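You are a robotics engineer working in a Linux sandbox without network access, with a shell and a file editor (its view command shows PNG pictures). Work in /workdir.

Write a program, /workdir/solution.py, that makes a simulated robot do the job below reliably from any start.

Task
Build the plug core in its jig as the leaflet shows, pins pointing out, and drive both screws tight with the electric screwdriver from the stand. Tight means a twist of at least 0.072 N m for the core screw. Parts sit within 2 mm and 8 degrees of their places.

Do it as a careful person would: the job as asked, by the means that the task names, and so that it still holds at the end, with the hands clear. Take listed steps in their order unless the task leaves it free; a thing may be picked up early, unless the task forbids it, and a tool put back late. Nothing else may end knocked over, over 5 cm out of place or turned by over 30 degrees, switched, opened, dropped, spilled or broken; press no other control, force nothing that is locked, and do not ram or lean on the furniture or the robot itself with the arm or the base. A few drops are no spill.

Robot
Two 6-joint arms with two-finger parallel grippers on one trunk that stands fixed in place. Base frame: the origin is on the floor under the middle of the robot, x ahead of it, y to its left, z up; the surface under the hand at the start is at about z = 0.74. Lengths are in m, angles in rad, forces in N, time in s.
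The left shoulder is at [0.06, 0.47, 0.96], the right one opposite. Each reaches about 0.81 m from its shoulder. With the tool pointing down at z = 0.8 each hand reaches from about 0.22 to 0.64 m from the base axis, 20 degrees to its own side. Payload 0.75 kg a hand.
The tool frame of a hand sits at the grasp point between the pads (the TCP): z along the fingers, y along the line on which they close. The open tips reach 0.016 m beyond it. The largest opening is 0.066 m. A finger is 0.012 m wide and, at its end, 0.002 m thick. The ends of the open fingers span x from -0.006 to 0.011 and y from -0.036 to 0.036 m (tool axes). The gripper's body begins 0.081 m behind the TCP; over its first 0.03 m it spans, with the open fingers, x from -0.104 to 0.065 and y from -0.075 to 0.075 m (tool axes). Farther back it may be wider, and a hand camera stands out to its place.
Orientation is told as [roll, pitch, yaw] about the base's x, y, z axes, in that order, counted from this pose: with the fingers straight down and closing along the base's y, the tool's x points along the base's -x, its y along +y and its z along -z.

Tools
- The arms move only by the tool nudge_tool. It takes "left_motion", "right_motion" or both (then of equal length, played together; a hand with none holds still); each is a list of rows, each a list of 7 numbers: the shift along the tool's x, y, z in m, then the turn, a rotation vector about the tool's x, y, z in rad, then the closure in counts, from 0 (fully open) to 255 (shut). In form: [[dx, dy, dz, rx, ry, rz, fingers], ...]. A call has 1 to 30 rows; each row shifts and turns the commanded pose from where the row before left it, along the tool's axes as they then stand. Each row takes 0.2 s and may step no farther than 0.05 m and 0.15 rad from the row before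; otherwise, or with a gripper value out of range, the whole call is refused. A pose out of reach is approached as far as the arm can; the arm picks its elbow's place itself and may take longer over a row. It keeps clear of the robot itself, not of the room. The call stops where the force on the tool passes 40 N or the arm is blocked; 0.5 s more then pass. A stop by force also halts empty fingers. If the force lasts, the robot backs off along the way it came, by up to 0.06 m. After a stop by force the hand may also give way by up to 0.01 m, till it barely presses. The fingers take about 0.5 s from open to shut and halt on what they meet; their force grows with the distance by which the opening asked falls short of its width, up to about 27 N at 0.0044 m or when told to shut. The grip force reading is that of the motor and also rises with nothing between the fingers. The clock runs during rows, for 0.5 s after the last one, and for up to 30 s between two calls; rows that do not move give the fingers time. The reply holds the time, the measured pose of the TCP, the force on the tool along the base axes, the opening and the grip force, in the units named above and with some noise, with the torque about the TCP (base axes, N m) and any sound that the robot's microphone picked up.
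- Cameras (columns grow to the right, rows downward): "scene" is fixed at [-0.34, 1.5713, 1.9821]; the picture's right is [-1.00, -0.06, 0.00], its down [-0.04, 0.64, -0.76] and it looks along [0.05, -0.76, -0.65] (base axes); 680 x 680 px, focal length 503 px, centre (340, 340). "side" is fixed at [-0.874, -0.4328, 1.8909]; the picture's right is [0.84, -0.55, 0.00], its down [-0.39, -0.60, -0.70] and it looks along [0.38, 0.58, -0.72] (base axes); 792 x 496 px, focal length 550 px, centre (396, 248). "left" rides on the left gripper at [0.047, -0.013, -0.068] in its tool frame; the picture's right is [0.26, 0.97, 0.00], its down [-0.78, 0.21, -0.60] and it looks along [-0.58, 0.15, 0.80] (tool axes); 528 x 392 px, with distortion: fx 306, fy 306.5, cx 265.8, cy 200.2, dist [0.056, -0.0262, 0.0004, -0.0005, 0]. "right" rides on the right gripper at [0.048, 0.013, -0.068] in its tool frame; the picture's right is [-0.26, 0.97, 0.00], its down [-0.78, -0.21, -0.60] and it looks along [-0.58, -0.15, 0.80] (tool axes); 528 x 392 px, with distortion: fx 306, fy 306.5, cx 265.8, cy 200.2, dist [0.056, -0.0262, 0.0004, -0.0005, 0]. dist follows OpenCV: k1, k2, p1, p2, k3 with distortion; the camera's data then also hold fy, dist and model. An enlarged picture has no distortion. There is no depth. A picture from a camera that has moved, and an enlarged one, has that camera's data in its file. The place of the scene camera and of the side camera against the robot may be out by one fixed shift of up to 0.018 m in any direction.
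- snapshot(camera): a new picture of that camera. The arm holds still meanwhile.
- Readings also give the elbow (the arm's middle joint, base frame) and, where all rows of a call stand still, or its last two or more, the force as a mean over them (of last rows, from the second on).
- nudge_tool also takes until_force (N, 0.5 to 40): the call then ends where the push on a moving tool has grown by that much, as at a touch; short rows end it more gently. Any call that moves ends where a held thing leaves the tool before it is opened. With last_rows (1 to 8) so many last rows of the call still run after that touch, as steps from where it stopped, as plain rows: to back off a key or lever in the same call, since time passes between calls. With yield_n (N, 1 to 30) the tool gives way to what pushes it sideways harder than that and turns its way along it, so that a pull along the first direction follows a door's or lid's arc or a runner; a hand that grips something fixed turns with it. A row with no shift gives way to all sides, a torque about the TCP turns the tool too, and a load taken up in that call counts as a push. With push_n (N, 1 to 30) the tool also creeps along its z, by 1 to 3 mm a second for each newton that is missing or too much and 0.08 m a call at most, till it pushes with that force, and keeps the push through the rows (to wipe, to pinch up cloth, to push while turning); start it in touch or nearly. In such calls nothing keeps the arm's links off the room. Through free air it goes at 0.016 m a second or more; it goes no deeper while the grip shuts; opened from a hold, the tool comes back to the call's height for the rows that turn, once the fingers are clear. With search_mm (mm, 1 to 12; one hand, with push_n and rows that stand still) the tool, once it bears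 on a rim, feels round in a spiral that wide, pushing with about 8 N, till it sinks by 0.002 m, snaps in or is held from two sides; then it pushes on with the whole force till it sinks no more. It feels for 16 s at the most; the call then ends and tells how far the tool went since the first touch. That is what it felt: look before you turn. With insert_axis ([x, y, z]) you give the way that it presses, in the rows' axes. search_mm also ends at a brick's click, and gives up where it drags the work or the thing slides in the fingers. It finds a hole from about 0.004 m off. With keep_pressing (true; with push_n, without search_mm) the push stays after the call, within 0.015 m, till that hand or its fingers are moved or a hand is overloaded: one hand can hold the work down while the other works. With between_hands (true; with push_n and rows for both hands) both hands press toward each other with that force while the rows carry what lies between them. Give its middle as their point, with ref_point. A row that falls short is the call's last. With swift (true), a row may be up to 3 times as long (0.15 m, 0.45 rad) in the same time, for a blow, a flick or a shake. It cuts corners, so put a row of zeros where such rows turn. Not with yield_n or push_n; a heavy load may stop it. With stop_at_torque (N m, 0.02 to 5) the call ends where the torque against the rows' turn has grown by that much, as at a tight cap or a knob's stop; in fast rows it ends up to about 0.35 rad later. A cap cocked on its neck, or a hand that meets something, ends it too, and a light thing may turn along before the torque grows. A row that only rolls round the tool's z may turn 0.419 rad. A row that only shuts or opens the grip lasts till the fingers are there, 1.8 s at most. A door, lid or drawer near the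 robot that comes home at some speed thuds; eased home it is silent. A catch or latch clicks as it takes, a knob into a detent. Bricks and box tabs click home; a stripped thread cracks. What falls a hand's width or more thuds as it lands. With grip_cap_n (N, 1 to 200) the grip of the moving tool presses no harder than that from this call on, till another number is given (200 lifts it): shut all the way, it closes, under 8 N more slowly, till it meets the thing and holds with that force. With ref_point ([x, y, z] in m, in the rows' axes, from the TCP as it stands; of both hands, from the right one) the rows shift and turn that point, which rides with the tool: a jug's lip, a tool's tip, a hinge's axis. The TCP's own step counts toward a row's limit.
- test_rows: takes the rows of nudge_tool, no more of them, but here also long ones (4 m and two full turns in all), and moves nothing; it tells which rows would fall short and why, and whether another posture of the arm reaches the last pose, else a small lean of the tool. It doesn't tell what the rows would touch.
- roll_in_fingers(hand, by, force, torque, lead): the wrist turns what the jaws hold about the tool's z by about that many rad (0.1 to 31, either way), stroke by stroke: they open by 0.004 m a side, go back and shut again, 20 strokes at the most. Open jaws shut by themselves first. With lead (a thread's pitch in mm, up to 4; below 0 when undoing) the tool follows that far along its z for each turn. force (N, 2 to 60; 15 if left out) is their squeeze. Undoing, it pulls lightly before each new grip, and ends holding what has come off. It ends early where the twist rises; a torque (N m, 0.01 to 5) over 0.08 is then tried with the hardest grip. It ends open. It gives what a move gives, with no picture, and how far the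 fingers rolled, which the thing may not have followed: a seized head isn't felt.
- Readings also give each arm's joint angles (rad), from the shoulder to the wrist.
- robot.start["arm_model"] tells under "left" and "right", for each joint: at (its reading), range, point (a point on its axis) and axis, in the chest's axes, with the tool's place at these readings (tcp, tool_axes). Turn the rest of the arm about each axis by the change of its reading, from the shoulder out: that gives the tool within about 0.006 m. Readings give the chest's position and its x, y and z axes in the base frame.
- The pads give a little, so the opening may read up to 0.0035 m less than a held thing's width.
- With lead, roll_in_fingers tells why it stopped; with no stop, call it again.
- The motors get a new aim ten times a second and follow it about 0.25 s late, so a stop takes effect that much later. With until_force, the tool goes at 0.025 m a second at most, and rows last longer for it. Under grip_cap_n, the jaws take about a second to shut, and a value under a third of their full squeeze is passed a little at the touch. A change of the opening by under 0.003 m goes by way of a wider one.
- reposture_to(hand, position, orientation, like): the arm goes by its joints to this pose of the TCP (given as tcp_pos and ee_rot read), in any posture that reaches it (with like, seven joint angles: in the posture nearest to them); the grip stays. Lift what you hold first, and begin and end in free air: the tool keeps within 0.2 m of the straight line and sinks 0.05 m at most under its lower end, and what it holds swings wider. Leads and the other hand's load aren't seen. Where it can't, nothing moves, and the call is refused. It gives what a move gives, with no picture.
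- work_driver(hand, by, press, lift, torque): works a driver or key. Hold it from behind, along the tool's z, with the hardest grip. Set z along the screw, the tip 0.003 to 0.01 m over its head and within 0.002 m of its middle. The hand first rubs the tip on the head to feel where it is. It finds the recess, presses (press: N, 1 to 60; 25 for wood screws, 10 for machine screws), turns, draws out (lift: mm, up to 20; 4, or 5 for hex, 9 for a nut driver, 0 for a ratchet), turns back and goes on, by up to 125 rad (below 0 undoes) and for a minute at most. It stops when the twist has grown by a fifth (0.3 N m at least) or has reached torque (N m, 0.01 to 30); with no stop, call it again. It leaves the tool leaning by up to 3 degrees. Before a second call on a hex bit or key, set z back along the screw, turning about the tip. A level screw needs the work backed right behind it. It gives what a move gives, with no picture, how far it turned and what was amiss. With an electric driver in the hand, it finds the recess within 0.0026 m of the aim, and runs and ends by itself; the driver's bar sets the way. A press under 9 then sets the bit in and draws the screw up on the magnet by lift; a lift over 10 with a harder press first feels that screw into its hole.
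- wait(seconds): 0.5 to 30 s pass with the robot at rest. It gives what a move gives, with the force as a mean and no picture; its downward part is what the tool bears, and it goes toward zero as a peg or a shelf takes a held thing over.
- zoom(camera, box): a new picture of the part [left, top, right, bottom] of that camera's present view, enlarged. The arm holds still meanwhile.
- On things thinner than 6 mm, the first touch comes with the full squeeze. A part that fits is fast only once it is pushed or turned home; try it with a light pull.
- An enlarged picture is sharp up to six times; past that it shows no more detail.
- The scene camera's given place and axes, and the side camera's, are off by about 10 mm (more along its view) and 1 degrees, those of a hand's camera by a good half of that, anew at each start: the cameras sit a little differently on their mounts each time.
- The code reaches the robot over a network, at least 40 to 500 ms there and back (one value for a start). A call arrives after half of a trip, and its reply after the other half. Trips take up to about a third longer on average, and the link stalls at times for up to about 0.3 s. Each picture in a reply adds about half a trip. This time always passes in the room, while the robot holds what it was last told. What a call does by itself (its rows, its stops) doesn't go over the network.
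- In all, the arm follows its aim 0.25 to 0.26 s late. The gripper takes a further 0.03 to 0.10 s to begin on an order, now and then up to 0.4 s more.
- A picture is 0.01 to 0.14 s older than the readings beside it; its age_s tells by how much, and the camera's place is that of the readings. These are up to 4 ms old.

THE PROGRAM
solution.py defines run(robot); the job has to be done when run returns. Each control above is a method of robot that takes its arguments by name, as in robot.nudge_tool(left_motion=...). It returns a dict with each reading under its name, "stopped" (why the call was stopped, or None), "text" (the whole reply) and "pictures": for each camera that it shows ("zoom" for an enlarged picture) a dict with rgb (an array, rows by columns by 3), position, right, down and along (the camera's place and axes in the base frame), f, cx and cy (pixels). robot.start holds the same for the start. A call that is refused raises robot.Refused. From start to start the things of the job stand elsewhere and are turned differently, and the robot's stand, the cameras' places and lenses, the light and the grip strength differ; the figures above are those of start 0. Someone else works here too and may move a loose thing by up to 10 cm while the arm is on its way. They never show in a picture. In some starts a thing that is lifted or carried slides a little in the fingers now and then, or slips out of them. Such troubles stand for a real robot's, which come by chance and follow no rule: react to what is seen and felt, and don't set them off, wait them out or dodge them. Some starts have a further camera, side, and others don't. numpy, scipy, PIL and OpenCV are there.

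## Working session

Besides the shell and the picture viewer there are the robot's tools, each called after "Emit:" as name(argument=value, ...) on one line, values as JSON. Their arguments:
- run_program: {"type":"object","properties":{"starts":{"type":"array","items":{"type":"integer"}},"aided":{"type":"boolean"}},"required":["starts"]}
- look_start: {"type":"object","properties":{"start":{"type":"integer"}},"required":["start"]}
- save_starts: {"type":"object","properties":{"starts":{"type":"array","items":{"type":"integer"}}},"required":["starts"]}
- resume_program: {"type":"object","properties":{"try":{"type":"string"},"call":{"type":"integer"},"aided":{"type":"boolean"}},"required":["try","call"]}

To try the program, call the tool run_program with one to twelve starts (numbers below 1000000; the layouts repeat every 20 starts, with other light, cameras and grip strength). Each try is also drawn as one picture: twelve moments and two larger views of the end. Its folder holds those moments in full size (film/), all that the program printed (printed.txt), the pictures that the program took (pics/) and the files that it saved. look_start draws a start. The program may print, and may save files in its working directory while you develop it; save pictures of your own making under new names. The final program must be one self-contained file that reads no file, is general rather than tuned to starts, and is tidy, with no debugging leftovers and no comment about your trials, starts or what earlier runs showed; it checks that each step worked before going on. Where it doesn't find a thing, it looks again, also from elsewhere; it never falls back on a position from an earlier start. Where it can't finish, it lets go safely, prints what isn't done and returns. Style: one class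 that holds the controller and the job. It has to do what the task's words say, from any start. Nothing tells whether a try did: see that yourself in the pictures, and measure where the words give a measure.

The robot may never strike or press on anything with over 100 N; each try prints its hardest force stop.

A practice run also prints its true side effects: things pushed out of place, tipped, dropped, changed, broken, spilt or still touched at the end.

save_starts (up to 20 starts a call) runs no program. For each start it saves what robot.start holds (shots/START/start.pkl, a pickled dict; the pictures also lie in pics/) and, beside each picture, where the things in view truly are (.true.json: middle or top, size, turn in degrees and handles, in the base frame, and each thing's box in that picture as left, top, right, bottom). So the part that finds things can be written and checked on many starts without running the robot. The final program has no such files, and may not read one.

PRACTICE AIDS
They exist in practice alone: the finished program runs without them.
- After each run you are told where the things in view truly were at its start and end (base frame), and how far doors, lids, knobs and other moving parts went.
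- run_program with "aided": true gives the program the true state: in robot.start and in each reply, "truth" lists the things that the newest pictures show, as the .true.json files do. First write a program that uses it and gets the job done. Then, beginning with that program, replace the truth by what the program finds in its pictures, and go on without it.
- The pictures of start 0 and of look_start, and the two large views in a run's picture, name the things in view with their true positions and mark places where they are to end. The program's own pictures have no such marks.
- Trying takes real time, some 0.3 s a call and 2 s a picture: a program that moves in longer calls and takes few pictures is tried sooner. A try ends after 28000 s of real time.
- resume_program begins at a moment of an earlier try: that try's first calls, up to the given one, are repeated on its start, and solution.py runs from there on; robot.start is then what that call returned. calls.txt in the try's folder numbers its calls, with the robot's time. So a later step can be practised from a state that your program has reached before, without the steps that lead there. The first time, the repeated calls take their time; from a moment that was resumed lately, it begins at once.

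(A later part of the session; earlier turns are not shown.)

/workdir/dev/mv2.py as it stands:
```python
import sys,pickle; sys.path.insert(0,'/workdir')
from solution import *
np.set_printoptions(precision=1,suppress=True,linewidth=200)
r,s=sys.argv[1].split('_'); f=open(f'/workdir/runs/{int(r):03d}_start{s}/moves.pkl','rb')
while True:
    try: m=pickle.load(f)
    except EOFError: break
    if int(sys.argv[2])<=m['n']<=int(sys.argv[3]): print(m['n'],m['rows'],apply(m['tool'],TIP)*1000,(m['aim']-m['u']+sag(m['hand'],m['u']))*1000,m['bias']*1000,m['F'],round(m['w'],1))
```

Emit:
run_program(starts=[141,144,153,162,168,169,170,171,172,174,175,178], aided=true)

```text
start 141: the program ran to its end; ended at 1756 s after 1013 calls; force stops 0; side effects: none; picture: runs/047_start141/film.png
truly, at the start (base frame, m): core shell middle [0.449, 0.352, 0.75], turned -117.0 degrees; core cover middle [0.398, 0.282, 0.752], turned -112.0 degrees; contact fork middle [0.392, 0.044, 0.752], turned -84.0 degrees; contact fork middle [0.397, -0.008, 0.752], turned -84.0 degrees; divider middle [0.403, -0.062, 0.752], turned -84.0 degrees; thermal cutout middle [0.576, 0.27, 0.748], turned -86.0 degrees; prong carrier middle [0.352, 0.001, 0.752], turned -84.0 degrees; core screw middle [0.357, -0.044, 0.755], turned -84.0 degrees; core screw middle [0.36, -0.076, 0.755], turned -84.0 degrees; shell tray middle [0.416, 0.326, 0.747], turned -112.0 degrees; core parts holder middle [0.375, -0.01, 0.745], turned -84.0 degrees; electric cross screwdriver middle [0.589, -0.08, 0.899], turned -90.0 degrees; way bar (green end pushed in: it drives in; red: o middle [0.584, -0.08, 0.848], slid to 0.005 (shut -0.005, open 0.005); electric cross screwdriver shaft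 middle [0.59, -0.08, 0.795], turned to 0.0 degrees (shut 0.0, open 360.0); core leaflet middle [0.72, 0.229, 0.873], turned -89.0 degrees
truly, at the end (base frame, m): core shell middle [0.52, 0.135, 0.758], turned -90.0 degrees; core cover middle [0.519, 0.136, 0.768], turned -91.0 degrees; contact fork middle [0.527, 0.133, 0.764], turned -90.0 degrees; contact fork middle [0.513, 0.133, 0.764], turned -91.0 degrees; divider middle [0.52, 0.134, 0.764], turned -91.0 degrees; thermal cutout middle [0.52, 0.154, 0.764], turned 89.0 degrees; prong carrier middle [0.52, 0.104, 0.764], turned -91.0 degrees; core screw middle [0.536, 0.14, 0.769], turned 26.0 degrees; core screw middle [0.503, 0.14, 0.769], turned 28.0 degrees; cord inlet middle [0.425, 0.607, 0.755], turned -90.0 degrees; rocker switch middle [0.425, 0.665, 0.765], turned -90.0 degrees; safety shutter middle [0.49, 0.607, 0.75], turned -90.0 degrees; surge module middle [0.425, 0.723, 0.754], turned -90.0 degrees; safety shutter middle [0.49, 0.665, 0.75], turned -90.0 degrees; shell tray middle [0.416, 0.326, 0.747], turned -112.0 degrees; strip parts tray middle [0.495, 0.665, 0.747], turned -90.0 degrees
truly, parts that move: way bar (green end pushed in: it drives in; red: o slides from -5 (shut) to 5 (open) mm: 5 at the start, 5 to 5 on the way, 5 at the end; electric cross screwdriver shaft turns from 0 (shut) to 360 (open) degrees: 0 at the start, -18243.8 to 0 on the way, -18243.8 at the end
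The plug core is built and both screws are tight.

start 144: the program ran to its end; ended at 984 s after 718 calls; force stops 0; side effects: none; picture: runs/047_start144/film.png
truly, at the start (base frame, m): core shell middle [0.292, 0.093, 0.75], turned -93.0 degrees; core cover middle [0.286, -0.002, 0.752], turned -93.0 degrees; contact fork middle [0.393, -0.173, 0.752], turned -81.0 degrees; contact fork middle [0.401, -0.225, 0.752], turned -81.0 degrees; divider middle [0.41, -0.278, 0.752], turned -81.0 degrees; prong carrier middle [0.356, -0.219, 0.752], turned -81.0 degrees; core screw middle [0.363, -0.263, 0.755], turned -81.0 degrees; core screw middle [0.368, -0.295, 0.755], turned -81.0 degrees; shell tray middle [0.289, 0.046, 0.747], turned -93.0 degrees; electric cross screwdriver middle [0.489, -0.28, 0.899], turned -90.0 degrees; way bar (green end pushed in: it drives in; red: o middle [0.484, -0.28, 0.848], slid to 0.005 (shut -0.005, open 0.005); core parts holder middle [0.38, -0.228, 0.745], turned -81.0 degrees; electric cross screwdriver shaft middle [0.49, -0.28, 0.795], turned to 0.0 degrees (shut 0.0, open 360.0); core leaflet middle [0.65, 0.12, 0.873], turned -106.0 degrees
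truly, at the end (base frame, m): core shell middle [0.42, -0.065, 0.758], turned -91.0 degrees; core cover middle [0.42, -0.064, 0.768], turned -91.0 degrees; contact fork middle [0.413, -0.066, 0.764], turned -91.0 degrees; prong carrier middle [0.419, -0.096, 0.764], turned -92.0 degrees; core screw middle [0.437, -0.06, 0.769], turned 23.0 degrees; core screw middle [0.404, -0.06, 0.769], turned 25.0 degrees; rocker switch middle [0.325, 0.465, 0.765], turned -90.0 degrees; surge module middle [0.325, 0.523, 0.754], turned -90.0 degrees; safety shutter middle [0.39, 0.523, 0.75], turned -90.0 degrees; safety shutter middle [0.39, 0.465, 0.75], turned -90.0 degrees; cord inlet middle [0.325, 0.408, 0.755], turned -90.0 degrees; strip parts tray middle [0.395, 0.465, 0.747], turned -90.0 degrees; socket face middle [0.459, 0.523, 0.75], turned -90.0 degrees; safety shutter middle [0.39, 0.407, 0.75], turned -90.0 degrees; socket face middle [0.459, 0.465, 0.75], turned -90.0 degrees; electric cross screwdriver middle [0.49, -0.278, 0.899], turned -90.0 degrees
truly, parts that move: way bar (green end pushed in: it drives in; red: o slides from -5 (shut) to 5 (open) mm: 5 at the start, 5 to 5 on the way, 5 at the end; electric cross screwdriver shaft turns from 0 (shut) to 360 (open) degrees: 0 at the start, -10877.7 to 0.2 on the way, -10877.7 at the end
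The plug core is built and both screws are tight.

start 153: the program ran to its end; ended at 1561 s after 976 calls; force stops 0; side effects: none; picture: runs/047_start153/film.png
truly, at the start (base frame, m): core shell middle [0.352, 0.277, 0.75], turned -71.0 degrees; core cover middle [0.374, 0.173, 0.752], turned -113.0 degrees; contact fork middle [0.409, -0.136, 0.752], turned -62.0 degrees; divider middle [0.458, -0.23, 0.752], turned -62.0 degrees; thermal cutout middle [0.426, -0.05, 0.748], turned -4.0 degrees; prong carrier middle [0.388, -0.191, 0.752], turned -62.0 degrees; electric cross screwdriver middle [0.539, -0.18, 0.899], turned -90.0 degrees; way bar (green end pushed in: it drives in; red: o middle [0.534, -0.18, 0.848], slid to 0.005 (shut -0.005, open 0.005); electric cross screwdriver shaft middle [0.54, -0.18, 0.795], turned to 0.0 degrees (shut 0.0, open 360.0); core parts holder middle [0.414, -0.192, 0.745], turned -62.0 degrees; shell tray middle [0.368, 0.232, 0.747], turned -71.0 degrees; core leaflet middle [0.668, 0.11, 0.873], turned -102.0 degrees
truly, at the end (base frame, m): core shell middle [0.47, 0.035, 0.758], turned -91.0 degrees; core cover middle [0.47, 0.035, 0.768], turned -90.0 degrees; contact fork middle [0.477, 0.033, 0.764], turned -90.0 degrees; thermal cutout middle [0.47, 0.053, 0.764], turned -90.0 degrees; prong carrier middle [0.469, 0.004, 0.764], turned -91.0 degrees; core screw middle [0.487, 0.04, 0.769], turned 113.0 degrees; core screw middle [0.454, 0.04, 0.769], turned -11.0 degrees; rocker switch middle [0.375, 0.565, 0.765], turned -90.0 degrees; cord inlet middle [0.375, 0.508, 0.755], turned -90.0 degrees; surge module middle [0.375, 0.623, 0.754], turned -90.0 degrees; safety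 shutter middle [0.44, 0.507, 0.75], turned -90.0 degrees; safety shutter middle [0.44, 0.565, 0.75], turned -90.0 degrees; strip parts tray middle [0.445, 0.565, 0.747], turned -90.0 degrees; safety shutter middle [0.44, 0.623, 0.75], turned -90.0 degrees; socket face middle [0.509, 0.507, 0.75], turned -90.0 degrees; socket face middle [0.509, 0.565, 0.75], turned -90.0 degrees
truly, parts that move: way bar (green end pushed in: it drives in; red: o slides from -5 (shut) to 5 (open) mm: 5 at the start, 5 to 5 on the way, 5 at the end; electric cross screwdriver shaft turns from 0 (shut) to 360 (open) degrees: 0 at the start, -9026.1 to 0 on the way, -9026.1 at the end
The plug core is built and both screws are tight.

start 162: the program ran to its end; ended at 1092 s after 737 calls; force stops 0; side effects: none; picture: runs/047_start162/film.png
truly, at the start (base frame, m): core shell middle [0.426, 0.254, 0.75], turned -149.0 degrees; core cover middle [0.46, 0.173, 0.752], turned -59.0 degrees; contact fork middle [0.4, -0.082, 0.752], turned -86.0 degrees; contact fork middle [0.404, -0.134, 0.752], turned -86.0 degrees; thermal cutout middle [0.469, -0.263, 0.748], turned 56.0 degrees; prong carrier middle [0.359, -0.124, 0.752], turned -86.0 degrees; electric cross screwdriver middle [0.589, -0.23, 0.899], turned -90.0 degrees; electric cross screwdriver shaft middle [0.59, -0.23, 0.795], turned to 0.0 degrees (shut 0.0, open 360.0); shell tray middle [0.435, 0.214, 0.747], turned -59.0 degrees; core parts holder middle [0.382, -0.135, 0.745], turned -86.0 degrees
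truly, at the end (base frame, m): core shell middle [0.52, -0.015, 0.758], turned -89.0 degrees; core cover middle [0.52, -0.014, 0.768], turned -90.0 degrees; contact fork middle [0.527, -0.016, 0.764], turned -88.0 degrees; contact fork middle [0.513, -0.016, 0.764], turned -89.0 degrees; thermal cutout middle [0.519, 0.004, 0.764], turned 91.0 degrees; prong carrier middle [0.52, -0.046, 0.764], turned -90.0 degrees; core screw middle [0.536, -0.01, 0.769], turned -11.0 degrees; core screw middle [0.503, -0.01, 0.769], turned -18.0 degrees; rocker switch middle [0.425, 0.515, 0.765], turned -90.0 degrees; surge module middle [0.425, 0.573, 0.754], turned -90.0 degrees; cord inlet middle [0.425, 0.458, 0.755], turned -90.0 degrees; safety shutter middle [0.49, 0.515, 0.75], turned -90.0 degrees; safety shutter middle [0.49, 0.573, 0.75], turned -90.0 degrees; safety shutter middle [0.49, 0.457, 0.75], turned -90.0 degrees; strip parts tray middle [0.495, 0.515, 0.747], turned -90.0 degrees; socket face middle [0.559, 0.515, 0.75], turned -90.0 degrees
truly, parts that move: electric cross screwdriver shaft turns from 0 (shut) to 360 (open) degrees: 0 at the start, -11090 to 0 on the way, -11089.4 at the end; way bar (green end pushed in: it drives in; red: o slides from -5 (shut) to 5 (open) mm: 5 at the start, 5 to 5 on the way, 5 at the end
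The plug core is built and both screws are tight.

start 168: the program ran to its end; ended at 937 s after 721 calls; force stops 0; side effects: none; picture: runs/047_start168/film.png
truly, at the start (base frame, m): core shell middle [0.321, 0.252, 0.75], turned -25.0 degrees; core cover middle [0.329, 0.143, 0.752], turned -45.0 degrees; prong carrier middle [0.263, -0.147, 0.752], turned -98.0 degrees; electric cross screwdriver middle [0.489, -0.18, 0.899], turned -90.0 degrees; way bar (green end pushed in: it drives in; red: o middle [0.484, -0.18, 0.848], slid to 0.005 (shut -0.005, open 0.005); electric cross screwdriver shaft middle [0.49, -0.18, 0.795], turned to 0.0 degrees (shut 0.0, open 360.0); shell tray middle [0.324, 0.188, 0.747], turned -101.0 degrees; core parts holder middle [0.283, -0.163, 0.745], turned -98.0 degrees; core leaflet middle [0.662, 0.143, 0.873], turned -109.0 degrees
truly, at the end (base frame, m): core shell middle [0.42, 0.035, 0.758], turned -92.0 degrees; core cover middle [0.42, 0.036, 0.768], turned -92.0 degrees; prong carrier middle [0.419, 0.004, 0.764], turned -92.0 degrees; core screw middle [0.437, 0.039, 0.769], turned -102.0 degrees; core screw middle [0.404, 0.04, 0.769], turned -93.0 degrees; rocker switch middle [0.325, 0.565, 0.765], turned -90.0 degrees; cord inlet middle [0.325, 0.507, 0.755], turned -90.0 degrees; surge module middle [0.325, 0.623, 0.754], turned -90.0 degrees; safety shutter middle [0.39, 0.507, 0.75], turned -90.0 degrees; safety shutter middle [0.39, 0.565, 0.75], turned -90.0 degrees; strip parts tray middle [0.395, 0.565, 0.747], turned -90.0 degrees; safety shutter middle [0.39, 0.623, 0.75], turned -90.0 degrees; socket face middle [0.459, 0.507, 0.75], turned -90.0 degrees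; socket face middle [0.459, 0.565, 0.75], turned -90.0 degrees; socket face middle [0.459, 0.623, 0.75], turned -90.0 degrees; housing tray middle [0.49, -0.75, 0.747], turned -90.0 degrees
truly, parts that move: way bar (green end pushed in: it drives in; red: o slides from -5 (shut) to 5 (open) mm: 5 at the start, 5 to 5 on the way, 5 at the end; electric cross screwdriver shaft turns from 0 (shut) to 360 (open) degrees: 0 at the start, -9598.9 to 0 on the way, -9598.9 at the end
The plug core is built and both screws are tight.

start 169: the program ran to its end; ended at 1537 s after 969 calls; force stops 0; side effects: none; picture: runs/047_start169/film.png
truly, at the start (base frame, m): core shell middle [0.484, 0.32, 0.75], turned -81.0 degrees; core cover middle [0.478, 0.201, 0.752], turned 36.0 degrees; contact fork middle [0.467, -0.114, 0.752], turned -104.0 degrees; contact fork middle [0.455, -0.165, 0.752], turned -104.0 degrees; divider middle [0.442, -0.217, 0.752], turned -104.0 degrees; thermal cutout middle [0.341, 0.152, 0.748], turned 40.0 degrees; prong carrier middle [0.415, -0.141, 0.752], turned -104.0 degrees; core screw middle [0.404, -0.185, 0.755], turned -104.0 degrees; core screw middle [0.397, -0.216, 0.755], turned -104.0 degrees; electric cross screwdriver middle [0.539, -0.18, 0.899], turned -90.0 degrees; way bar (green end pushed in: it drives in; red: o middle [0.534, -0.18, 0.848], slid to 0.005 (shut -0.005, open 0.005); shell tray middle [0.463, 0.254, 0.747], turned -101.0 degrees; core parts holder middle [0.433, -0.159, 0.745], turned -104.0 degrees; electric cross screwdriver shaft middle [0.54, -0.18, 0.795], turned to 0.0 degrees (shut 0.0, open 360.0)
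truly, at the end (base frame, m): core shell middle [0.47, 0.035, 0.758], turned -89.0 degrees; core cover middle [0.47, 0.036, 0.768], turned -90.0 degrees; thermal cutout middle [0.469, 0.054, 0.764], turned -90.0 degrees; prong carrier middle [0.471, 0.004, 0.764], turned -89.0 degrees; core screw middle [0.486, 0.04, 0.769], turned 53.0 degrees; core screw middle [0.453, 0.04, 0.769], turned 18.0 degrees; rocker switch middle [0.375, 0.565, 0.765], turned -90.0 degrees; cord inlet middle [0.375, 0.508, 0.755], turned -90.0 degrees; surge module middle [0.375, 0.623, 0.754], turned -90.0 degrees; safety shutter middle [0.44, 0.507, 0.75], turned -90.0 degrees; safety shutter middle [0.44, 0.565, 0.75], turned -90.0 degrees; strip parts tray middle [0.445, 0.565, 0.747], turned -90.0 degrees; safety shutter middle [0.44, 0.623, 0.75], turned -90.0 degrees; socket face middle [0.509, 0.507, 0.75], turned -90.0 degrees; socket face middle [0.509, 0.565, 0.75], turned -90.0 degrees; socket face middle [0.509, 0.623, 0.75], turned -90.0 degrees
truly, parts that move: way bar (green end pushed in: it drives in; red: o slides from -5 (shut) to 5 (open) mm: 5 at the start, 5 to 5 on the way, 5 at the end; electric cross screwdriver shaft turns from 0 (shut) to 360 (open) degrees: 0 at the start, -9444.7 to 0 on the way, -9444.6 at the end
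Mishap: the fingers missed the cutout
Mishap: the fingers missed the cutout
The plug core is built and both screws are tight.

start 170: the program ran to its end; ended at 2482 s after 1579 calls; force stops 1, the hardest at 40 N; side effects: none; picture: runs/047_start170/film.png
truly, at the start (base frame, m): core shell middle [0.486, 0.375, 0.75], turned -77.0 degrees; core cover middle [0.507, 0.282, 0.752], turned -77.0 degrees; contact fork middle [0.412, -0.066, 0.752], turned -116.0 degrees; contact fork middle [0.389, -0.113, 0.752], turned -116.0 degrees; divider middle [0.365, -0.161, 0.752], turned -116.0 degrees; thermal cutout middle [0.277, 0.138, 0.748], turned 86.0 degrees; prong carrier middle [0.355, -0.082, 0.752], turned -116.0 degrees; core screw middle [0.335, -0.122, 0.755], turned -116.0 degrees; core screw middle [0.321, -0.151, 0.755], turned -116.0 degrees; electric cross screwdriver middle [0.539, -0.13, 0.899], turned -90.0 degrees; core parts holder middle [0.369, -0.103, 0.745], turned -116.0 degrees; way bar (green end pushed in: it drives in; red: o middle [0.534, -0.13, 0.848], slid to 0.005 (shut -0.005, open 0.005); electric cross screwdriver shaft middle [0.54, -0.13, 0.795], turned to 0.0 degrees (shut 0.0, open 360.0); shell tray middle [0.496, 0.329, 0.747], turned -77.0 degrees
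truly, at the end (base frame, m): core shell middle [0.47, 0.085, 0.758], turned -90.0 degrees; core cover middle [0.47, 0.086, 0.768], turned -89.0 degrees; contact fork middle [0.477, 0.084, 0.764], turned -90.0 degrees; contact fork middle [0.463, 0.084, 0.764], turned -90.0 degrees; divider middle [0.47, 0.084, 0.764], turned -90.0 degrees; thermal cutout middle [0.469, 0.104, 0.764], turned 89.0 degrees; prong carrier middle [0.47, 0.054, 0.764], turned -90.0 degrees; core screw middle [0.486, 0.09, 0.769], turned -29.0 degrees; core screw middle [0.453, 0.09, 0.769], turned 164.0 degrees; cord inlet middle [0.375, 0.557, 0.755], turned -90.0 degrees; rocker switch middle [0.375, 0.615, 0.765], turned -90.0 degrees; safety shutter middle [0.44, 0.557, 0.75], turned -90.0 degrees; surge module middle [0.375, 0.673, 0.754], turned -90.0 degrees; safety shutter middle [0.44, 0.615, 0.75], turned -90.0 degrees; strip parts tray middle [0.445, 0.615, 0.747], turned -90.0 degrees; safety shutter middle [0.44, 0.673, 0.75], turned -90.0 degrees
truly, parts that move: way bar (green end pushed in: it drives in; red: o slides from -5 (shut) to 5 (open) mm: 5 at the start, 5 to 5 on the way, 5 at the end; electric cross screwdriver shaft turns from 0 (shut) to 360 (open) degrees: 0 at the start, -47101.7 to 0 on the way, -47101.5 at the end
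Mishap: no hand can get at the second screw
Mishap: stopped in row 1 (right hand): the force on the tool passed its limit at 40 N (the readings are from after the stop); the commanded pose is now the measured one
Mishap: the bit has not stayed firmly in the second screw
Mishap: the bit has not stayed firmly in the second screw
Mishap: the bit has not stayed firmly in the second screw
Mishap: the bit has not stayed firmly in the second screw
Mishap: the bit has not stayed firmly in the second screw
The plug core is built and both screws are tight.

start 171: the program ran to its end; ended at 1117 s after 755 calls; force stops 0; side effects: none; picture: runs/047_start171/film.png
truly, at the start (base frame, m): core shell middle [0.384, 0.267, 0.75], turned 154.0 degrees; core cover middle [0.315, 0.138, 0.752], turned -83.0 degrees; contact fork middle [0.388, -0.095, 0.752], turned -94.0 degrees; contact fork middle [0.384, -0.147, 0.752], turned -94.0 degrees; divider middle [0.38, -0.201, 0.752], turned -94.0 degrees; prong carrier middle [0.341, -0.131, 0.752], turned -94.0 degrees; core screw middle [0.338, -0.176, 0.755], turned -94.0 degrees; core screw middle [0.336, -0.208, 0.755], turned -94.0 degrees; electric cross screwdriver middle [0.489, -0.18, 0.899], turned -90.0 degrees; way bar (green end pushed in: it drives in; red: o middle [0.484, -0.18, 0.848], slid to 0.005 (shut -0.005, open 0.005); electric cross screwdriver shaft middle [0.49, -0.18, 0.795], turned to 0.0 degrees (shut 0.0, open 360.0); core parts holder middle [0.362, -0.146, 0.745], turned -94.0 degrees; shell tray middle [0.344, 0.204, 0.747], turned -119.0 degrees; core leaflet middle [0.636, 0.235, 0.873], turned -93.0 degrees
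truly, at the end (base frame, m): core shell middle [0.42, 0.035, 0.758], turned -91.0 degrees; core cover middle [0.42, 0.036, 0.768], turned -91.0 degrees; contact fork middle [0.427, 0.034, 0.764], turned -90.0 degrees; prong carrier middle [0.419, 0.005, 0.764], turned -92.0 degrees; core screw middle [0.437, 0.04, 0.769], turned 179.0 degrees; core screw middle [0.404, 0.04, 0.769], turned -59.0 degrees; rocker switch middle [0.325, 0.565, 0.765], turned -90.0 degrees; cord inlet middle [0.325, 0.507, 0.755], turned -90.0 degrees; surge module middle [0.325, 0.623, 0.754], turned -90.0 degrees; strip parts tray middle [0.395, 0.565, 0.747], turned -90.0 degrees; socket face middle [0.459, 0.507, 0.75], turned -90.0 degrees; socket face middle [0.459, 0.565, 0.75], turned -90.0 degrees; socket face middle [0.459, 0.623, 0.75], turned -90.0 degrees; housing tray middle [0.49, -0.75, 0.747], turned -90.0 degrees; gasket middle [0.448, -0.792, 0.747], turned -90.0 degrees; electric cross screwdriver middle [0.489, -0.177, 0.899], turned -81.0 degrees
truly, parts that move: way bar (green end pushed in: it drives in; red: o slides from -5 (shut) to 5 (open) mm: 5 at the start, 5 to 5 on the way, 5 at the end; electric cross screwdriver shaft turns from 0 (shut) to 360 (open) degrees: 0 at the start, -9610.4 to 0 on the way, -9610.4 at the end
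Mishap: the cover is not where it was
The plug core is built and both screws are tight.

start 172: the program ran to its end; ended at 1551 s after 914 calls; force stops 0; side effects: none; picture: runs/047_start172/film.png
truly, at the start (base frame, m): core shell middle [0.512, 0.307, 0.75], turned 165.0 degrees; core cover middle [0.464, 0.225, 0.752], turned -104.0 degrees; contact fork middle [0.399, 0.005, 0.752], turned -64.0 degrees; contact fork middle [0.422, -0.042, 0.752], turned -64.0 degrees; divider middle [0.445, -0.091, 0.752], turned -64.0 degrees; thermal cutout middle [0.383, -0.185, 0.748], turned 151.0 degrees; prong carrier middle [0.376, -0.05, 0.752], turned -64.0 degrees; core screw middle [0.396, -0.09, 0.755], turned -64.0 degrees; core screw middle [0.41, -0.119, 0.755], turned -64.0 degrees; electric cross screwdriver middle [0.589, -0.18, 0.899], turned -90.0 degrees; way bar (green end pushed in: it drives in; red: o middle [0.584, -0.18, 0.848], slid to 0.005 (shut -0.005, open 0.005); shell tray middle [0.515, 0.286, 0.747], turned -119.0 degrees; core parts holder middle [0.402, -0.052, 0.745], turned -64.0 degrees; electric cross screwdriver shaft middle [0.59, -0.18, 0.795], turned to 0.0 degrees (shut 0.0, open 360.0); cord inlet middle [0.425, 0.507, 0.755], turned -90.0 degrees; safety shutter middle [0.49, 0.507, 0.75], turned -90.0 degrees
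truly, at the end (base frame, m): core shell middle [0.52, 0.035, 0.758], turned -89.0 degrees; core cover middle [0.52, 0.036, 0.768], turned -89.0 degrees; divider middle [0.519, 0.034, 0.764], turned -89.0 degrees; prong carrier middle [0.52, 0.004, 0.764], turned -91.0 degrees; core screw middle [0.536, 0.04, 0.769], turned 41.0 degrees; core screw middle [0.503, 0.04, 0.769], turned 85.0 degrees; rocker switch middle [0.425, 0.565, 0.765], turned -90.0 degrees; cord inlet middle [0.425, 0.507, 0.755], turned -90.0 degrees; surge module middle [0.425, 0.623, 0.754], turned -90.0 degrees; safety shutter middle [0.49, 0.507, 0.75], turned -90.0 degrees; safety shutter middle [0.49, 0.565, 0.75], turned -90.0 degrees; strip parts tray middle [0.495, 0.565, 0.747], turned -90.0 degrees; safety shutter middle [0.49, 0.623, 0.75], turned -90.0 degrees; socket face middle [0.559, 0.507, 0.75], turned -90.0 degrees; socket face middle [0.559, 0.565, 0.75], turned -90.0 degrees; socket face middle [0.559, 0.623, 0.75], turned -90.0 degrees
truly, parts that move: way bar (green end pushed in: it drives in; red: o slides from -5 (shut) to 5 (open) mm: 5 at the start, 5 to 5 on the way, 5 at the end; electric cross screwdriver shaft turns from 0 (shut) to 360 (open) degrees: 0 at the start, -10177.9 to 0 on the way, -10177.8 at the end
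The plug core is built and both screws are tight.

start 174: the program ran to its end; ended at 997 s after 766 calls; force stops 0; side effects: none; picture: runs/047_start174/film.png
truly, at the start (base frame, m): core shell middle [0.344, 0.361, 0.75], turned -75.0 degrees; core cover middle [0.325, 0.275, 0.752], turned -72.0 degrees; contact fork middle [0.37, -0.048, 0.752], turned -120.0 degrees; contact fork middle [0.343, -0.093, 0.752], turned -120.0 degrees; thermal cutout middle [0.329, -0.25, 0.748], turned 20.0 degrees; prong carrier middle [0.312, -0.059, 0.752], turned -120.0 degrees; electric cross screwdriver middle [0.439, -0.13, 0.899], turned -90.0 degrees; way bar (green end pushed in: it drives in; red: o middle [0.434, -0.13, 0.848], slid to 0.005 (shut -0.005, open 0.005); electric cross screwdriver shaft middle [0.44, -0.13, 0.795], turned to 0.0 degrees (shut 0.0, open 360.0); core parts holder middle [0.324, -0.082, 0.745], turned -120.0 degrees; shell tray middle [0.345, 0.334, 0.747], turned -92.0 degrees; core leaflet middle [0.648, 0.238, 0.873], turned -77.0 degrees
truly, at the end (base frame, m): core shell middle [0.37, 0.085, 0.758], turned -89.0 degrees; core cover middle [0.37, 0.086, 0.768], turned -88.0 degrees; contact fork middle [0.377, 0.084, 0.764], turned -89.0 degrees; contact fork middle [0.363, 0.083, 0.764], turned -89.0 degrees; prong carrier middle [0.37, 0.054, 0.764], turned -90.0 degrees; core screw middle [0.386, 0.09, 0.769], turned -8.0 degrees; core screw middle [0.353, 0.09, 0.769], turned -89.0 degrees; cord inlet middle [0.275, 0.557, 0.755], turned -90.0 degrees; rocker switch middle [0.275, 0.615, 0.765], turned -90.0 degrees; safety shutter middle [0.34, 0.557, 0.75], turned -90.0 degrees;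 safety shutter middle [0.34, 0.615, 0.75], turned -90.0 degrees; socket face middle [0.409, 0.557, 0.75], turned -90.0 degrees; strip parts tray middle [0.345, 0.615, 0.747], turned -90.0 degrees; socket face middle [0.409, 0.615, 0.75], turned -90.0 degrees; surge module middle [0.275, 0.673, 0.754], turned -90.0 degrees; safety shutter middle [0.34, 0.673, 0.75], turned -90.0 degrees
truly, parts that move: way bar (green end pushed in: it drives in; red: o slides from -5 (shut) to 5 (open) mm: 5 at the start, 5 to 5 on the way, 5 at the end; electric cross screwdriver shaft turns from 0 (shut) to 360 (open) degrees: 0 at the start, -9104.4 to 0 on the way, -9104.4 at the end
The plug core is built and both screws are tight.

start 175: the program ran to its end; ended at 980 s after 728 calls; force stops 0; side effects: none; picture: runs/047_start175/film.png
truly, at the start (base frame, m): core shell middle [0.455, 0.241, 0.75], turned 68.0 degrees; core cover middle [0.426, 0.164, 0.752], turned -104.0 degrees; contact fork middle [0.358, -0.124, 0.752], turned -68.0 degrees; contact fork middle [0.378, -0.172, 0.752], turned -68.0 degrees; divider middle [0.398, -0.222, 0.752], turned -68.0 degrees; prong carrier middle [0.332, -0.176, 0.752], turned -68.0 degrees; core screw middle [0.349, -0.218, 0.755], turned -68.0 degrees; core screw middle [0.361, -0.248, 0.755], turned -68.0 degrees; electric cross screwdriver middle [0.539, -0.23, 0.899], turned -90.0 degrees; way bar (green end pushed in: it drives in; red: o middle [0.534, -0.23, 0.848], slid to 0.005 (shut -0.005, open 0.005); core parts holder middle [0.357, -0.18, 0.745], turned -68.0 degrees; electric cross screwdriver shaft middle [0.54, -0.23, 0.795], turned to 0.0 degrees (shut 0.0, open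 360.0); shell tray middle [0.438, 0.21, 0.747], turned -104.0 degrees; core leaflet middle [0.747, 0.076, 0.873], turned -75.0 degrees
truly, at the end (base frame, m): core shell middle [0.47, -0.015, 0.758], turned -91.0 degrees; core cover middle [0.47, -0.014, 0.768], turned -89.0 degrees; divider middle [0.47, -0.016, 0.764], turned -91.0 degrees; prong carrier middle [0.47, -0.046, 0.764], turned -92.0 degrees; core screw middle [0.487, -0.011, 0.769], turned -32.0 degrees; core screw middle [0.454, -0.01, 0.769], turned -2.0 degrees; rocker switch middle [0.375, 0.515, 0.765], turned -90.0 degrees; surge module middle [0.375, 0.573, 0.754], turned -90.0 degrees; cord inlet middle [0.375, 0.457, 0.755], turned -90.0 degrees; safety shutter middle [0.44, 0.515, 0.75], turned -90.0 degrees; safety shutter middle [0.44, 0.573, 0.75], turned -90.0 degrees; safety shutter middle [0.44, 0.457, 0.75], turned -90.0 degrees; strip parts tray middle [0.445, 0.515, 0.747], turned -90.0 degrees; socket face middle [0.509, 0.515, 0.75], turned -90.0 degrees; socket face middle [0.509, 0.573, 0.75], turned -90.0 degrees; socket face middle [0.509, 0.457, 0.75], turned -90.0 degrees
truly, parts that move: way bar (green end pushed in: it drives in; red: o slides from -5 (shut) to 5 (open) mm: 5 at the start, 5 to 5 on the way, 5 at the end; electric cross screwdriver shaft turns from 0 (shut) to 360 (open) degrees: 0 at the start, -9112.5 to 0 on the way, -9112.5 at the end
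The plug core is built and both screws are tight.

start 178: the program ran to its end; ended at 1085 s after 765 calls; force stops 0; side effects: none; picture: runs/047_start178/film.png
truly, at the start (base frame, m): core shell middle [0.494, 0.279, 0.75], turned -124.0 degrees; core cover middle [0.43, 0.182, 0.752], turned -57.0 degrees; contact fork middle [0.35, -0.167, 0.752], turned -69.0 degrees; contact fork middle [0.369, -0.215, 0.752], turned -69.0 degrees; divider middle [0.388, -0.266, 0.752], turned -69.0 degrees; thermal cutout middle [0.383, 0.053, 0.748], turned 19.0 degrees; prong carrier middle [0.323, -0.219, 0.752], turned -69.0 degrees; core screw middle [0.339, -0.261, 0.755], turned -69.0 degrees; core screw middle [0.351, -0.291, 0.755], turned -69.0 degrees; electric cross screwdriver middle [0.539, -0.23, 0.899], turned -90.0 degrees; way bar (green end pushed in: it drives in; red: o middle [0.534, -0.23, 0.848], slid to 0.005 (shut -0.005, open 0.005); core parts holder middle [0.348, -0.223, 0.745], turned -69.0 degrees; electric cross screwdriver shaft middle [0.54, -0.23, 0.795], turned to 0.0 degrees (shut 0.0, open 360.0); shell tray middle [0.467, 0.241, 0.747], turned -124.0 degrees
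truly, at the end (base frame, m): core shell middle [0.47, -0.015, 0.758], turned -90.0 degrees; core cover middle [0.47, -0.015, 0.768], turned -89.0 degrees; thermal cutout middle [0.47, 0.003, 0.764], turned -93.0 degrees; prong carrier middle [0.47, -0.046, 0.764], turned -91.0 degrees; core screw middle [0.487, -0.01, 0.769], turned -35.0 degrees; core screw middle [0.454, -0.01, 0.769], turned -38.0 degrees; rocker switch middle [0.375, 0.515, 0.765], turned -90.0 degrees; surge module middle [0.375, 0.573, 0.754], turned -90.0 degrees; cord inlet middle [0.375, 0.457, 0.755], turned -90.0 degrees; safety shutter middle [0.44, 0.515, 0.75], turned -90.0 degrees; safety shutter middle [0.44, 0.573, 0.75], turned -90.0 degrees; safety shutter middle [0.44, 0.457, 0.75], turned -90.0 degrees; strip parts tray middle [0.445, 0.515, 0.747], turned -90.0 degrees; socket face middle [0.509, 0.515, 0.75], turned -90.0 degrees; socket face middle [0.509, 0.573, 0.75], turned -90.0 degrees; socket face middle [0.509, 0.457, 0.75], turned -90.0 degrees
truly, parts that move: way bar (green end pushed in: it drives in; red: o slides from -5 (shut) to 5 (open) mm: 5 at the start, 5 to 5 on the way, 5 at the end; electric cross screwdriver shaft turns from 0 (shut) to 360 (open) degrees: 0 at the start, -10052 to 0 on the way, -10052 at the end
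The plug core is built and both screws are tight.
```

```bash
cd /workdir; cp -r src src_047; ./lg 47_170 560 1600 190 "CHECKPOINT|MAP|TRUTH|travel|study|approach|lower|stir|FELT|RESET|close|recognise|held|ERR" | head -90
```

```text
[562]SITS 1screw True
[565]SITS 1screw True
[565]STEP fit 2screw
[565]PLAN 2screw right lean 40 (np.float64(8.6), 0) at (319.6 -146.8 744.1|-1.4 1.2 -115.1) holder 0.4s
[587]pinch 2screw 8.6 7.7
[593]HOLD 2screw True (0.1 0.3 -0.0|9.8 13.7 1.1) tilt 0>17 true 5
[598]FEEL 2screw [ 1. -1.]
[628]SITS 2screw False
[630]SITS 2screw False
[634]SITS 2screw False
[634]STEP fit cover
[635]SITS cover True
[635]STEP fit 1screw
[636]SITS 1screw True
[657]IDENT 2screw True 13s L328 [0.85 0.91 0.8 ] [416.  90. 751.] t129; L327 [0.83 0.92 0.83] [416.  90. 751.] t128; TRUE [(487, 90, 774, 0), (420, 87, 750, 129)]
[657]MISHAP no hand can get at the 2screw
[683]IDENT 2screw True 15s L324 [0.86 0.91 0.85] [416.  90. 750.] t128; L310 [0.87 0.89 0.83] [416.  90. 750.] t128; TRUE [(487, 90, 774, 0), (420, 87, 750, 129)]
[683]PLAN 2screw left lean -54 (np.float64(8.6), 0) at (423.1 94.1 756.9|128.3 -0.1 -59.6) jig 12.0s
[705]pinch 2screw 8.6 8.0
[709]PUT DOWN 2screw
[711]HOLD 2screw True (-0.7 0.4 -0.0|-4.2 -3.0 -4.9) tilt 128>131 true 131
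[731]put at [361.33 109.83 745.34]
[753]IDENT 2screw True 6s F463 [0.83 0.78 0.81] [366. 114. 744.] t83; F458 [0.82 0.78 0.81] [366. 114. 744.] t83; TRUE [(487, 90, 774, 0), (370, 111, 743, 81)]
[753]PLAN 2screw left lean 25 (np.float64(8.6), 0) at (370.5 123.6 742.4|83.2 0.0 -26.5) None 0.4s
[771]pinch 2screw 8.6 7.7
[777]HOLD 2screw True (-0.2 0.5 0.0|-0.3 -3.0 5.8) tilt 0>7 true 6
[781]FEEL 2screw [ 1. -1.]
[799]HOLD 2screw True (-0.4 -0.1 -0.0|0.1 6.1 -2.3) tilt 0>7 true 6
[805]FEEL 2screw [1. 1.]
[828]SITS 2screw True
[831]SITS 2screw True
[831]STEP drive 1screw
[831]PLAN driver right lean 70 (np.int64(42), 0) at (537.0 -125.3 746.0|0.0 0.0 -89.6) stand 0.9s
[847]pinch driver 42 41.7
[876]S check [ 0.02  0.3  -2.91] [-0.7, -0.6, -0.2] [([0.487, 0.089, 0.774], 0, -111.0), ([0.454, 0.09, 0.774], 0, 72.0), ([0.486, 0.09, 0.935], 0, -90.0), ([0.486, 0.089, 0.782], None, 0.0)
[886]S check [-0.37  0.48 -3.28] [-0.6, -0.3, -2.6] [([0.487, 0.089, 0.769], 0, -31.0), ([0.454, 0.09, 0.774], 0, 71.0), ([0.486, 0.089, 0.93], 0, -92.0), ([0.487, 0.089, 0.777], None, -4971
[889]STEP drive 2screw
[899]S check [ 0.81 -0.53 -3.88] [-0.9, -0.8, 1.7] [([0.487, 0.089, 0.769], 0, -30.0), ([0.454, 0.09, 0.774], 0, 72.0), ([0.455, 0.088, 0.937], 0, -91.0), ([0.455, 0.088, 0.784], None, -4971
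[905]STOPPED stopped in row 1 (right hand): the force on the tool passed its limit at 40 N (the readings are from after the stop); the commanded pose is now the measured one
[906]MISHAP stopped in row 1 (right hand): the force on the tool passed its limit at 40 N (the readings are from after the stop); the commanded pose is now the measured one
[913]HOLD driver True (2.0 -0.7 -4.3|0.4 13.6 -1.4) tilt 0>13 true 13
[950]SITS cover True
[950]PLAN driver right lean 70 (np.int64(42), 0) at (536.3 -125.3 745.9|0.0 -0.0 -91.0) stand 0.9s
[965]pinch driver 42 41.7
[987]S check [-0.49 -0.83 -5.37] [-0.6, -1.1, 2.3] [([0.487, 0.089, 0.769], 0, -29.0), ([0.454, 0.089, 0.769], 0, -162.0), ([0.453, 0.087, 0.933], 0, -90.0), ([0.454, 0.086, 0.78], None, -90
[997]S check [ -8.23 -10.8  -10.88] [2.0, 1.4, -2.1] [([0.486, 0.09, 0.769], 0, -30.0), ([0.453, 0.09, 0.769], 0, -163.0), ([0.451, 0.085, 0.926], 4, -90.0), ([0.446, 0.077, 0.773], None, -1
[997]MISHAP the bit has not stayed firmly in the 2screw
[1039]SITS cover False
[1041]SITS cover True
[1041]PLAN driver right lean 75 (np.int64(42), 0) at (536.1 -123.6 745.9|-0.0 -0.0 -92.5) stand 0.8s
[1056]pinch driver 42 41.9
[1074]HOLD driver True (-0.0 -0.0 0.2|0.5 -0.3 -0.5) tilt 0>0 true 1
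[1083]S check [-1.23 -2.46 -9.9 ] [1.8, 1.2, -0.4] [([0.486, 0.09, 0.769], 0, -30.0), ([0.453, 0.09, 0.769], 0, -163.0), ([0.453, 0.086, 0.929], 1, -101.0), ([0.452, 0.083, 0.776], None, -15
[1100]S check [-0.53 -2.2  -7.53] [-0.6, -1.2, -2.6] [([0.486, 0.09, 0.769], 0, -30.0), ([0.453, 0.09, 0.769], 0, -163.0), ([0.453, 0.087, 0.93], 1, -101.0), ([0.453, 0.084, 0.777], None, -1
[1110]HOLD driver True (0.0 0.0 0.0|0.1 -0.5 0.5) tilt 1>1 true 2
[1111]S check [ -2.75  -2.08 -10.49] [-1.0, -1.5, -3.6] [([0.487, 0.089, 0.769], 0, -31.0), ([0.454, 0.09, 0.769], 0, -163.0), ([0.453, 0.089, 0.929], 2, -101.0), ([0.451, 0.083, 0.777], Non
[1111]MISHAP the bit has not stayed firmly in the 2screw
[1121]HOLD driver True (-0.0 0.0 -0.1|-0.1 0.3 0.1) tilt 0>0 true 1
[1153]SITS cover True
[1153]PLAN driver right lean 70 (np.int64(42), 0) at (535.9 -125.5 745.8|0.0 0.0 -90.2) stand 0.9s
[1171]pinch driver 42 41.7
[1188]HOLD driver True (-0.1 0.0 0.1|0.0 0.2 -0.0) tilt 0>0 true 0
[1196]HOLD driver True (0.0 -0.0 -0.0|-0.0 -0.1 -0.0) tilt 0>0 true 0
[1198]S check [-1.43 -0.32 -5.01] [-2.6, -2.8, -0.2] [([0.487, 0.089, 0.769], 0, -31.0), ([0.454, 0.09, 0.769], 0, -163.0), ([0.453, 0.088, 0.933], 0, -80.0), ([0.454, 0.087, 0.78], None, -2
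[1209]S check [-3.23 -7.5  -7.87] [-0.3, -0.8, -2.8] [([0.486, 0.09, 0.769], 0, -30.0), ([0.453, 0.09, 0.769], 0, -163.0), ([0.453, 0.087, 0.929], 3, -80.0), ([0.451, 0.08, 0.776], None, -29
[1209]MISHAP the bit has not stayed firmly in the 2screw
[1247]SITS cover True
[1247]PLAN driver right lean 75 (np.int64(42), 0) at (536.1 -123.7 745.8|-0.0 -0.0 -91.6) stand 0.9s
[1260]pinch driver 42 41.9
[1285]S check [ 0.42 -3.12 -8.6 ] [-0.2, -0.6, -1.1] [([0.486, 0.09, 0.769], 0, -30.0), ([0.453, 0.09, 0.769], 0, -163.0), ([0.454, 0.085, 0.931], 1, -101.0), ([0.454, 0.082, 0.778], None, -
[1304]S check [-0.55 -2.98 -9.24] [1.0, 0.3, -2.4] [([0.486, 0.09, 0.769], 0, -30.0), ([0.453, 0.09, 0.769], 0, -163.0), ([0.453, 0.086, 0.93], 1, -101.0), ([0.453, 0.083, 0.777], None, -290
[1320]S check [ 0.13 -1.01 -6.38] [1.2, 1.2, -2.4] [([0.486, 0.09, 0.769], 0, -30.0), ([0.453, 0.09, 0.769], 0, -163.0), ([0.453, 0.086, 0.933], 1, -101.0), ([0.454, 0.084, 0.78], None, -290
[1330]HOLD driver True (-0.1 -0.0 -0.2|-0.1 -0.7 0.5) tilt 0>1 true 2
[1331]S check [ -1.31  -1.51 -10.07] [-1.9, -1.5, -3.7] [([0.487, 0.089, 0.769], 0, -31.0), ([0.454, 0.09, 0.769], 0, -164.0), ([0.454, 0.089, 0.93], 2, -100.0), ([0.452, 0.084, 0.777], None
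[1331]MISHAP the bit has not stayed firmly in the 2screw
[1369]SITS cover True
[1369]PLAN driver right lean 80 (np.int64(42), 0) at (536.0 -123.7 745.7|-0.0 -0.0 -91.4) stand 0.9s
[1384]pinch driver 42 41.5
[1396]HOLD driver True (1.0 0.3 2.1|0.4 0.4 -0.9) tilt 0>1 true 1
[1399]HOLD driver True (0.2 -0.1 0.2|0.1 -0.6 -0.2) tilt 0>0 true 1
[1407]HOLD driver True (-0.2 0.1 -0.2|0.1 0.5 0.1) tilt 0>0 true 1
[1408]S check [-0.28 -2.61 -9.28] [0.3, 1.2, -2.0] [([0.487, 0.089, 0.769], 0, -31.0), ([0.454, 0.09, 0.769], 0, -164.0), ([0.454, 0.086, 0.929], 1, -101.0), ([0.454, 0.082, 0.776], None, -3
[1417]HOLD driver True (0.1 0.0 0.1|-0.1 0.2 -0.0) tilt 0>0 true 2
[1418]S check [ -1.67  -3.72 -10.42] [0.8, 1.4, -2.1] [([0.487, 0.089, 0.769], 0, -31.0), ([0.454, 0.09, 0.769], 0, -164.0), ([0.452, 0.086, 0.929], 2, -100.0), ([0.452, 0.081, 0.776], None,
[1418]MISHAP the bit has not stayed firmly in the 2screw
[1425]HOLD driver True (0.5 -0.1 0.3|0.8 -1.3 -0.9) tilt 0>1 true 2
[1430]HOLD driver True (0.2 -0.0 0.1|0.5 -0.4 -0.5) tilt 0>0 true 0
[1462]SITS cover True
[1462]PLAN driver right lean 70 (np.int64(42), 0) at (537.4 -124.8 745.7|-0.0 -0.0 -87.6) stand 0.9s
[1479]pinch driver 42 41.8
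```

```bash
cd /workdir; ./lg 47_170 876 912 150 "CHECKPOINT|MAP|TRUTH|travel|study|approach|held|S check"; python dev/mv2.py 47_170 899 906 | cut -c1-170; ./lg 47_170 965 997 170 "CHECKPOINT|MAP|TRUTH|held|S check"; grep "S check" runs/047_start170/log.txt | sed -E 's/\[\(\[0.48[0-9], 0.0[0-9]*, 0.7[0-9]*\], 0, -?[0-9.]*\), //' | cut -c1-200 | tail -4; python dev/ov.py 47_170 593 987 1083
```

```text
[877]FELT 4.0 [-1.3 -1.2  2.4] [0.38 1.67 1.46]
[878]FELT 16.0 [ 1.54  0.44 13.43] [ 0.16  1.66 -0.97]
[879]FELT 18.6 [ 0.09 -0.72 14.22] [-0.53 -0.9  -4.38]
[880]FELT 20.4 [ 0.81 -0.19 16.54] [-0.59 -0.25 -4.56]
[881]FELT 19.8 [-0.44 -1.7  16.68] [-1.26 -1.35 -4.84]
[882]FELT 19.1 [ 0.23 -0.58 15.53] [-0.78 -0.11 -5.22]
[883]FELT 5.0 [-0.3 -1.   3.7] [-0.81 -0.5  -5.88]
[884]FELT 1.0 [-0.6 -0.3 -0.1] [-1.29 -0.53 -5.41]
[888]stir  [ 0.2  0.7 -2.3] -0.0
[889]STEP drive 2screw
[897]stir  [-0.9 -0.8  4.2] -2.5
[900]FELT 4.0 [-1.1 -1.9  4.8] [1.58 0.88 1.57]
[901]FELT 16.0 [-0.08 -0.32 14.04] [ 3.79 -0.43 -1.73]
[902]FELT 18.0 [-0.22 -1.35 15.48] [-2.77  0.21 -7.74]
[903]FELT 18.5 [ 1.11  0.98 13.27] [ 1.44 -2.67 -9.57]
[904]FELT 21.2 [ 0.78  0.11 15.88] [  1.35  -3.27 -10.95]
[905]STOPPED stopped in row 1 (right hand): the force on the tool passed its limit at 40 N (the readings are from after the stop); the commanded pose 
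[906]RESET right [-0.97  4.77 -0.78 10.8  -0.66 -8.09] (-0.0 0.0 0.0|-0.0 -0.1 0.1)
[906]MISHAP stopped in row 1 (right hand): the force on the tool passed its limit at 40 N (the readings are from after the stop); the commanded pose i
[909]stir  [ 1.2  2.  -2. ] -0.0
900 1 [450.4  92.4 913.9] [ -0.6  18.2   3.3  11.    0.9 -16.2] [-1.   4.8 -0.8 10.8 -0.7 -8.1] [-1.1, -1.9, 2.3] 41.9
901 8 [452.3  90.9 910.6] [  2.9  43.7  19.7 -19.6  -3.5   1.5] [-1.   4.8 -0.8 10.8 -0.7 -8.1] [0.0, -2.6, 11.9] 42.0
902 6 [447.2  92.8 904.6] [ -4.1  41.9  21.3 -15.5  -6.1  -7.9] [-1.   4.8 -0.8 10.8 -0.7 -8.1] [2.6, 1.2, 10.2] 42.0
903 6 [451.4  89.9 902.8] [  2.8  40.8  20.2 -21.7  -3.9  -1.8] [-1.   4.8 -0.8 10.8 -0.7 -8.1] [1.8, 2.3, 9.2] 41.8
904 6 [451.6  89.9 901.4] [  2.9  45.4  27.4 -19.8  -4.8  -7.9] [-1.   4.8 -0.8 10.8 -0.7 -8.1] [1.9, 1.2, 11.8] 41.9
[965]pinch driver 42 41.7
[975]approach 10 (0.7 0.7 -1.4|0.1 0.0 0.0)
[976]travel r [0.76 1.   0.98 1.43 0.77 1.36] (0.7 -5.3 -8.3|-0.5 0.5 -0.3)
[977]study r driver 0.99/735 (0.5 0.2 1.0|-0.0 0.6 -0.9) jig 0.62/495 (0.8 -0.9 1.7|-0.0 -0.0 -0.1) shell 0.58/179 (0.8 0.4|3.2) cover 0.88/462 (-0.5 -0.4|-1.3) 1screw 1.
[981]approach 4 (0.2 -0.6 -0.4|-0.1 -0.1 0.0)
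[982]study r driver 0.97/710 (0.0 -0.0 0.0|0.1 -0.1 -0.1) jig 0.56/590 (0.1 -0.4 1.5|-0.1 -0.1 -0.1) shell 0.77/448 (0.6 0.3|-0.6) cover 0.83/468 (0.1 -0.2|-0.5) carrier 
[984]approach 2 (-0.5 0.1 -0.5|-0.0 0.1 -0.0)
[985]stir  [-0.6 -1.1  4.8] -2.5
[986]study r driver 0.99/727 (0.0 -0.0 -0.0|0.0 -0.1 0.0) jig 0.63/607 (0.4 -0.5 1.3|-0.0 -0.1 -0.1) shell 0.84/486 (0.6 0.2|-0.4) cover 0.81/472 (0.2 -0.2|-0.4) carrier 
[988]FELT 4.0 [0.6 1.9 4.7] [-0.48  0.35 -2.98]
[989]FELT 16.0 [ 0.7   0.21 13.6 ] [-0.86 -1.94 -6.97]
[990]FELT 18.4 [ 0.21  0.47 15.27] [-1.79 -1.46 -7.03]
[991]FELT 19.1 [-0.09  0.29 16.38] [-2.73 -1.31 -7.08]
[992]FELT 18.7 [-0.59  0.03 16.91] [-3.32 -1.07 -7.36]
[993]FELT 17.8 [-0.29  0.25 15.41] [-3.1  -1.59 -7.35]
[994]FELT 5.0 [2.9 3.4 5.6] [-4.71 -0.69 -7.42]
[995]FELT 1.0 [2.  1.4 0.4] [-6.16 -2.23 -9.67]
[996]study r driver 0.98/734 (0.3 -0.2 -0.9|0.7 -2.7 1.0) jig 0.67/460 (0.2 -0.3 1.1|-0.1 -0.1 0.0) shell 0.91/441 (0.4 -0.7|-1.7) cover 0.74/381 (0.2 0.1|-0.9) carrier 1
[997]MISHAP the bit has not stayed firmly in the 2screw
[1418] S check [ -1.67  -3.72 -10.42] [0.8, 1.4, -2.1] ([0.454, 0.09, 0.769], 0, -164.0), ([0.452, 0.086, 0.929], 2, -100.0), ([0.452, 0.081, 0.776], None, -43218.8)]
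[1503] S check [ 0.59 -5.09 -6.77] [-1.2, 0.6, -2.3] ([0.454, 0.09, 0.769], 0, -164.0), ([0.455, 0.085, 0.93], 1, -81.0), ([0.455, 0.084, 0.777], None, -43218.7)]
[1522] S check [-0.64  1.87 -6.3 ] [-4.2, -2.9, 2.2] ([0.453, 0.09, 0.769], 0, -161.0), ([0.454, 0.089, 0.931], 0, -80.0), ([0.453, 0.089, 0.778], None, -43218.8)]
[1533] S check [-0.55  1.59 -7.38] [3.7, 1.4, -0.8] ([0.453, 0.09, 0.769], 0, 165.0), ([0.456, 0.082, 0.93], 3, -79.0), ([0.453, 0.09, 0.777], None, -47101.6)]
```

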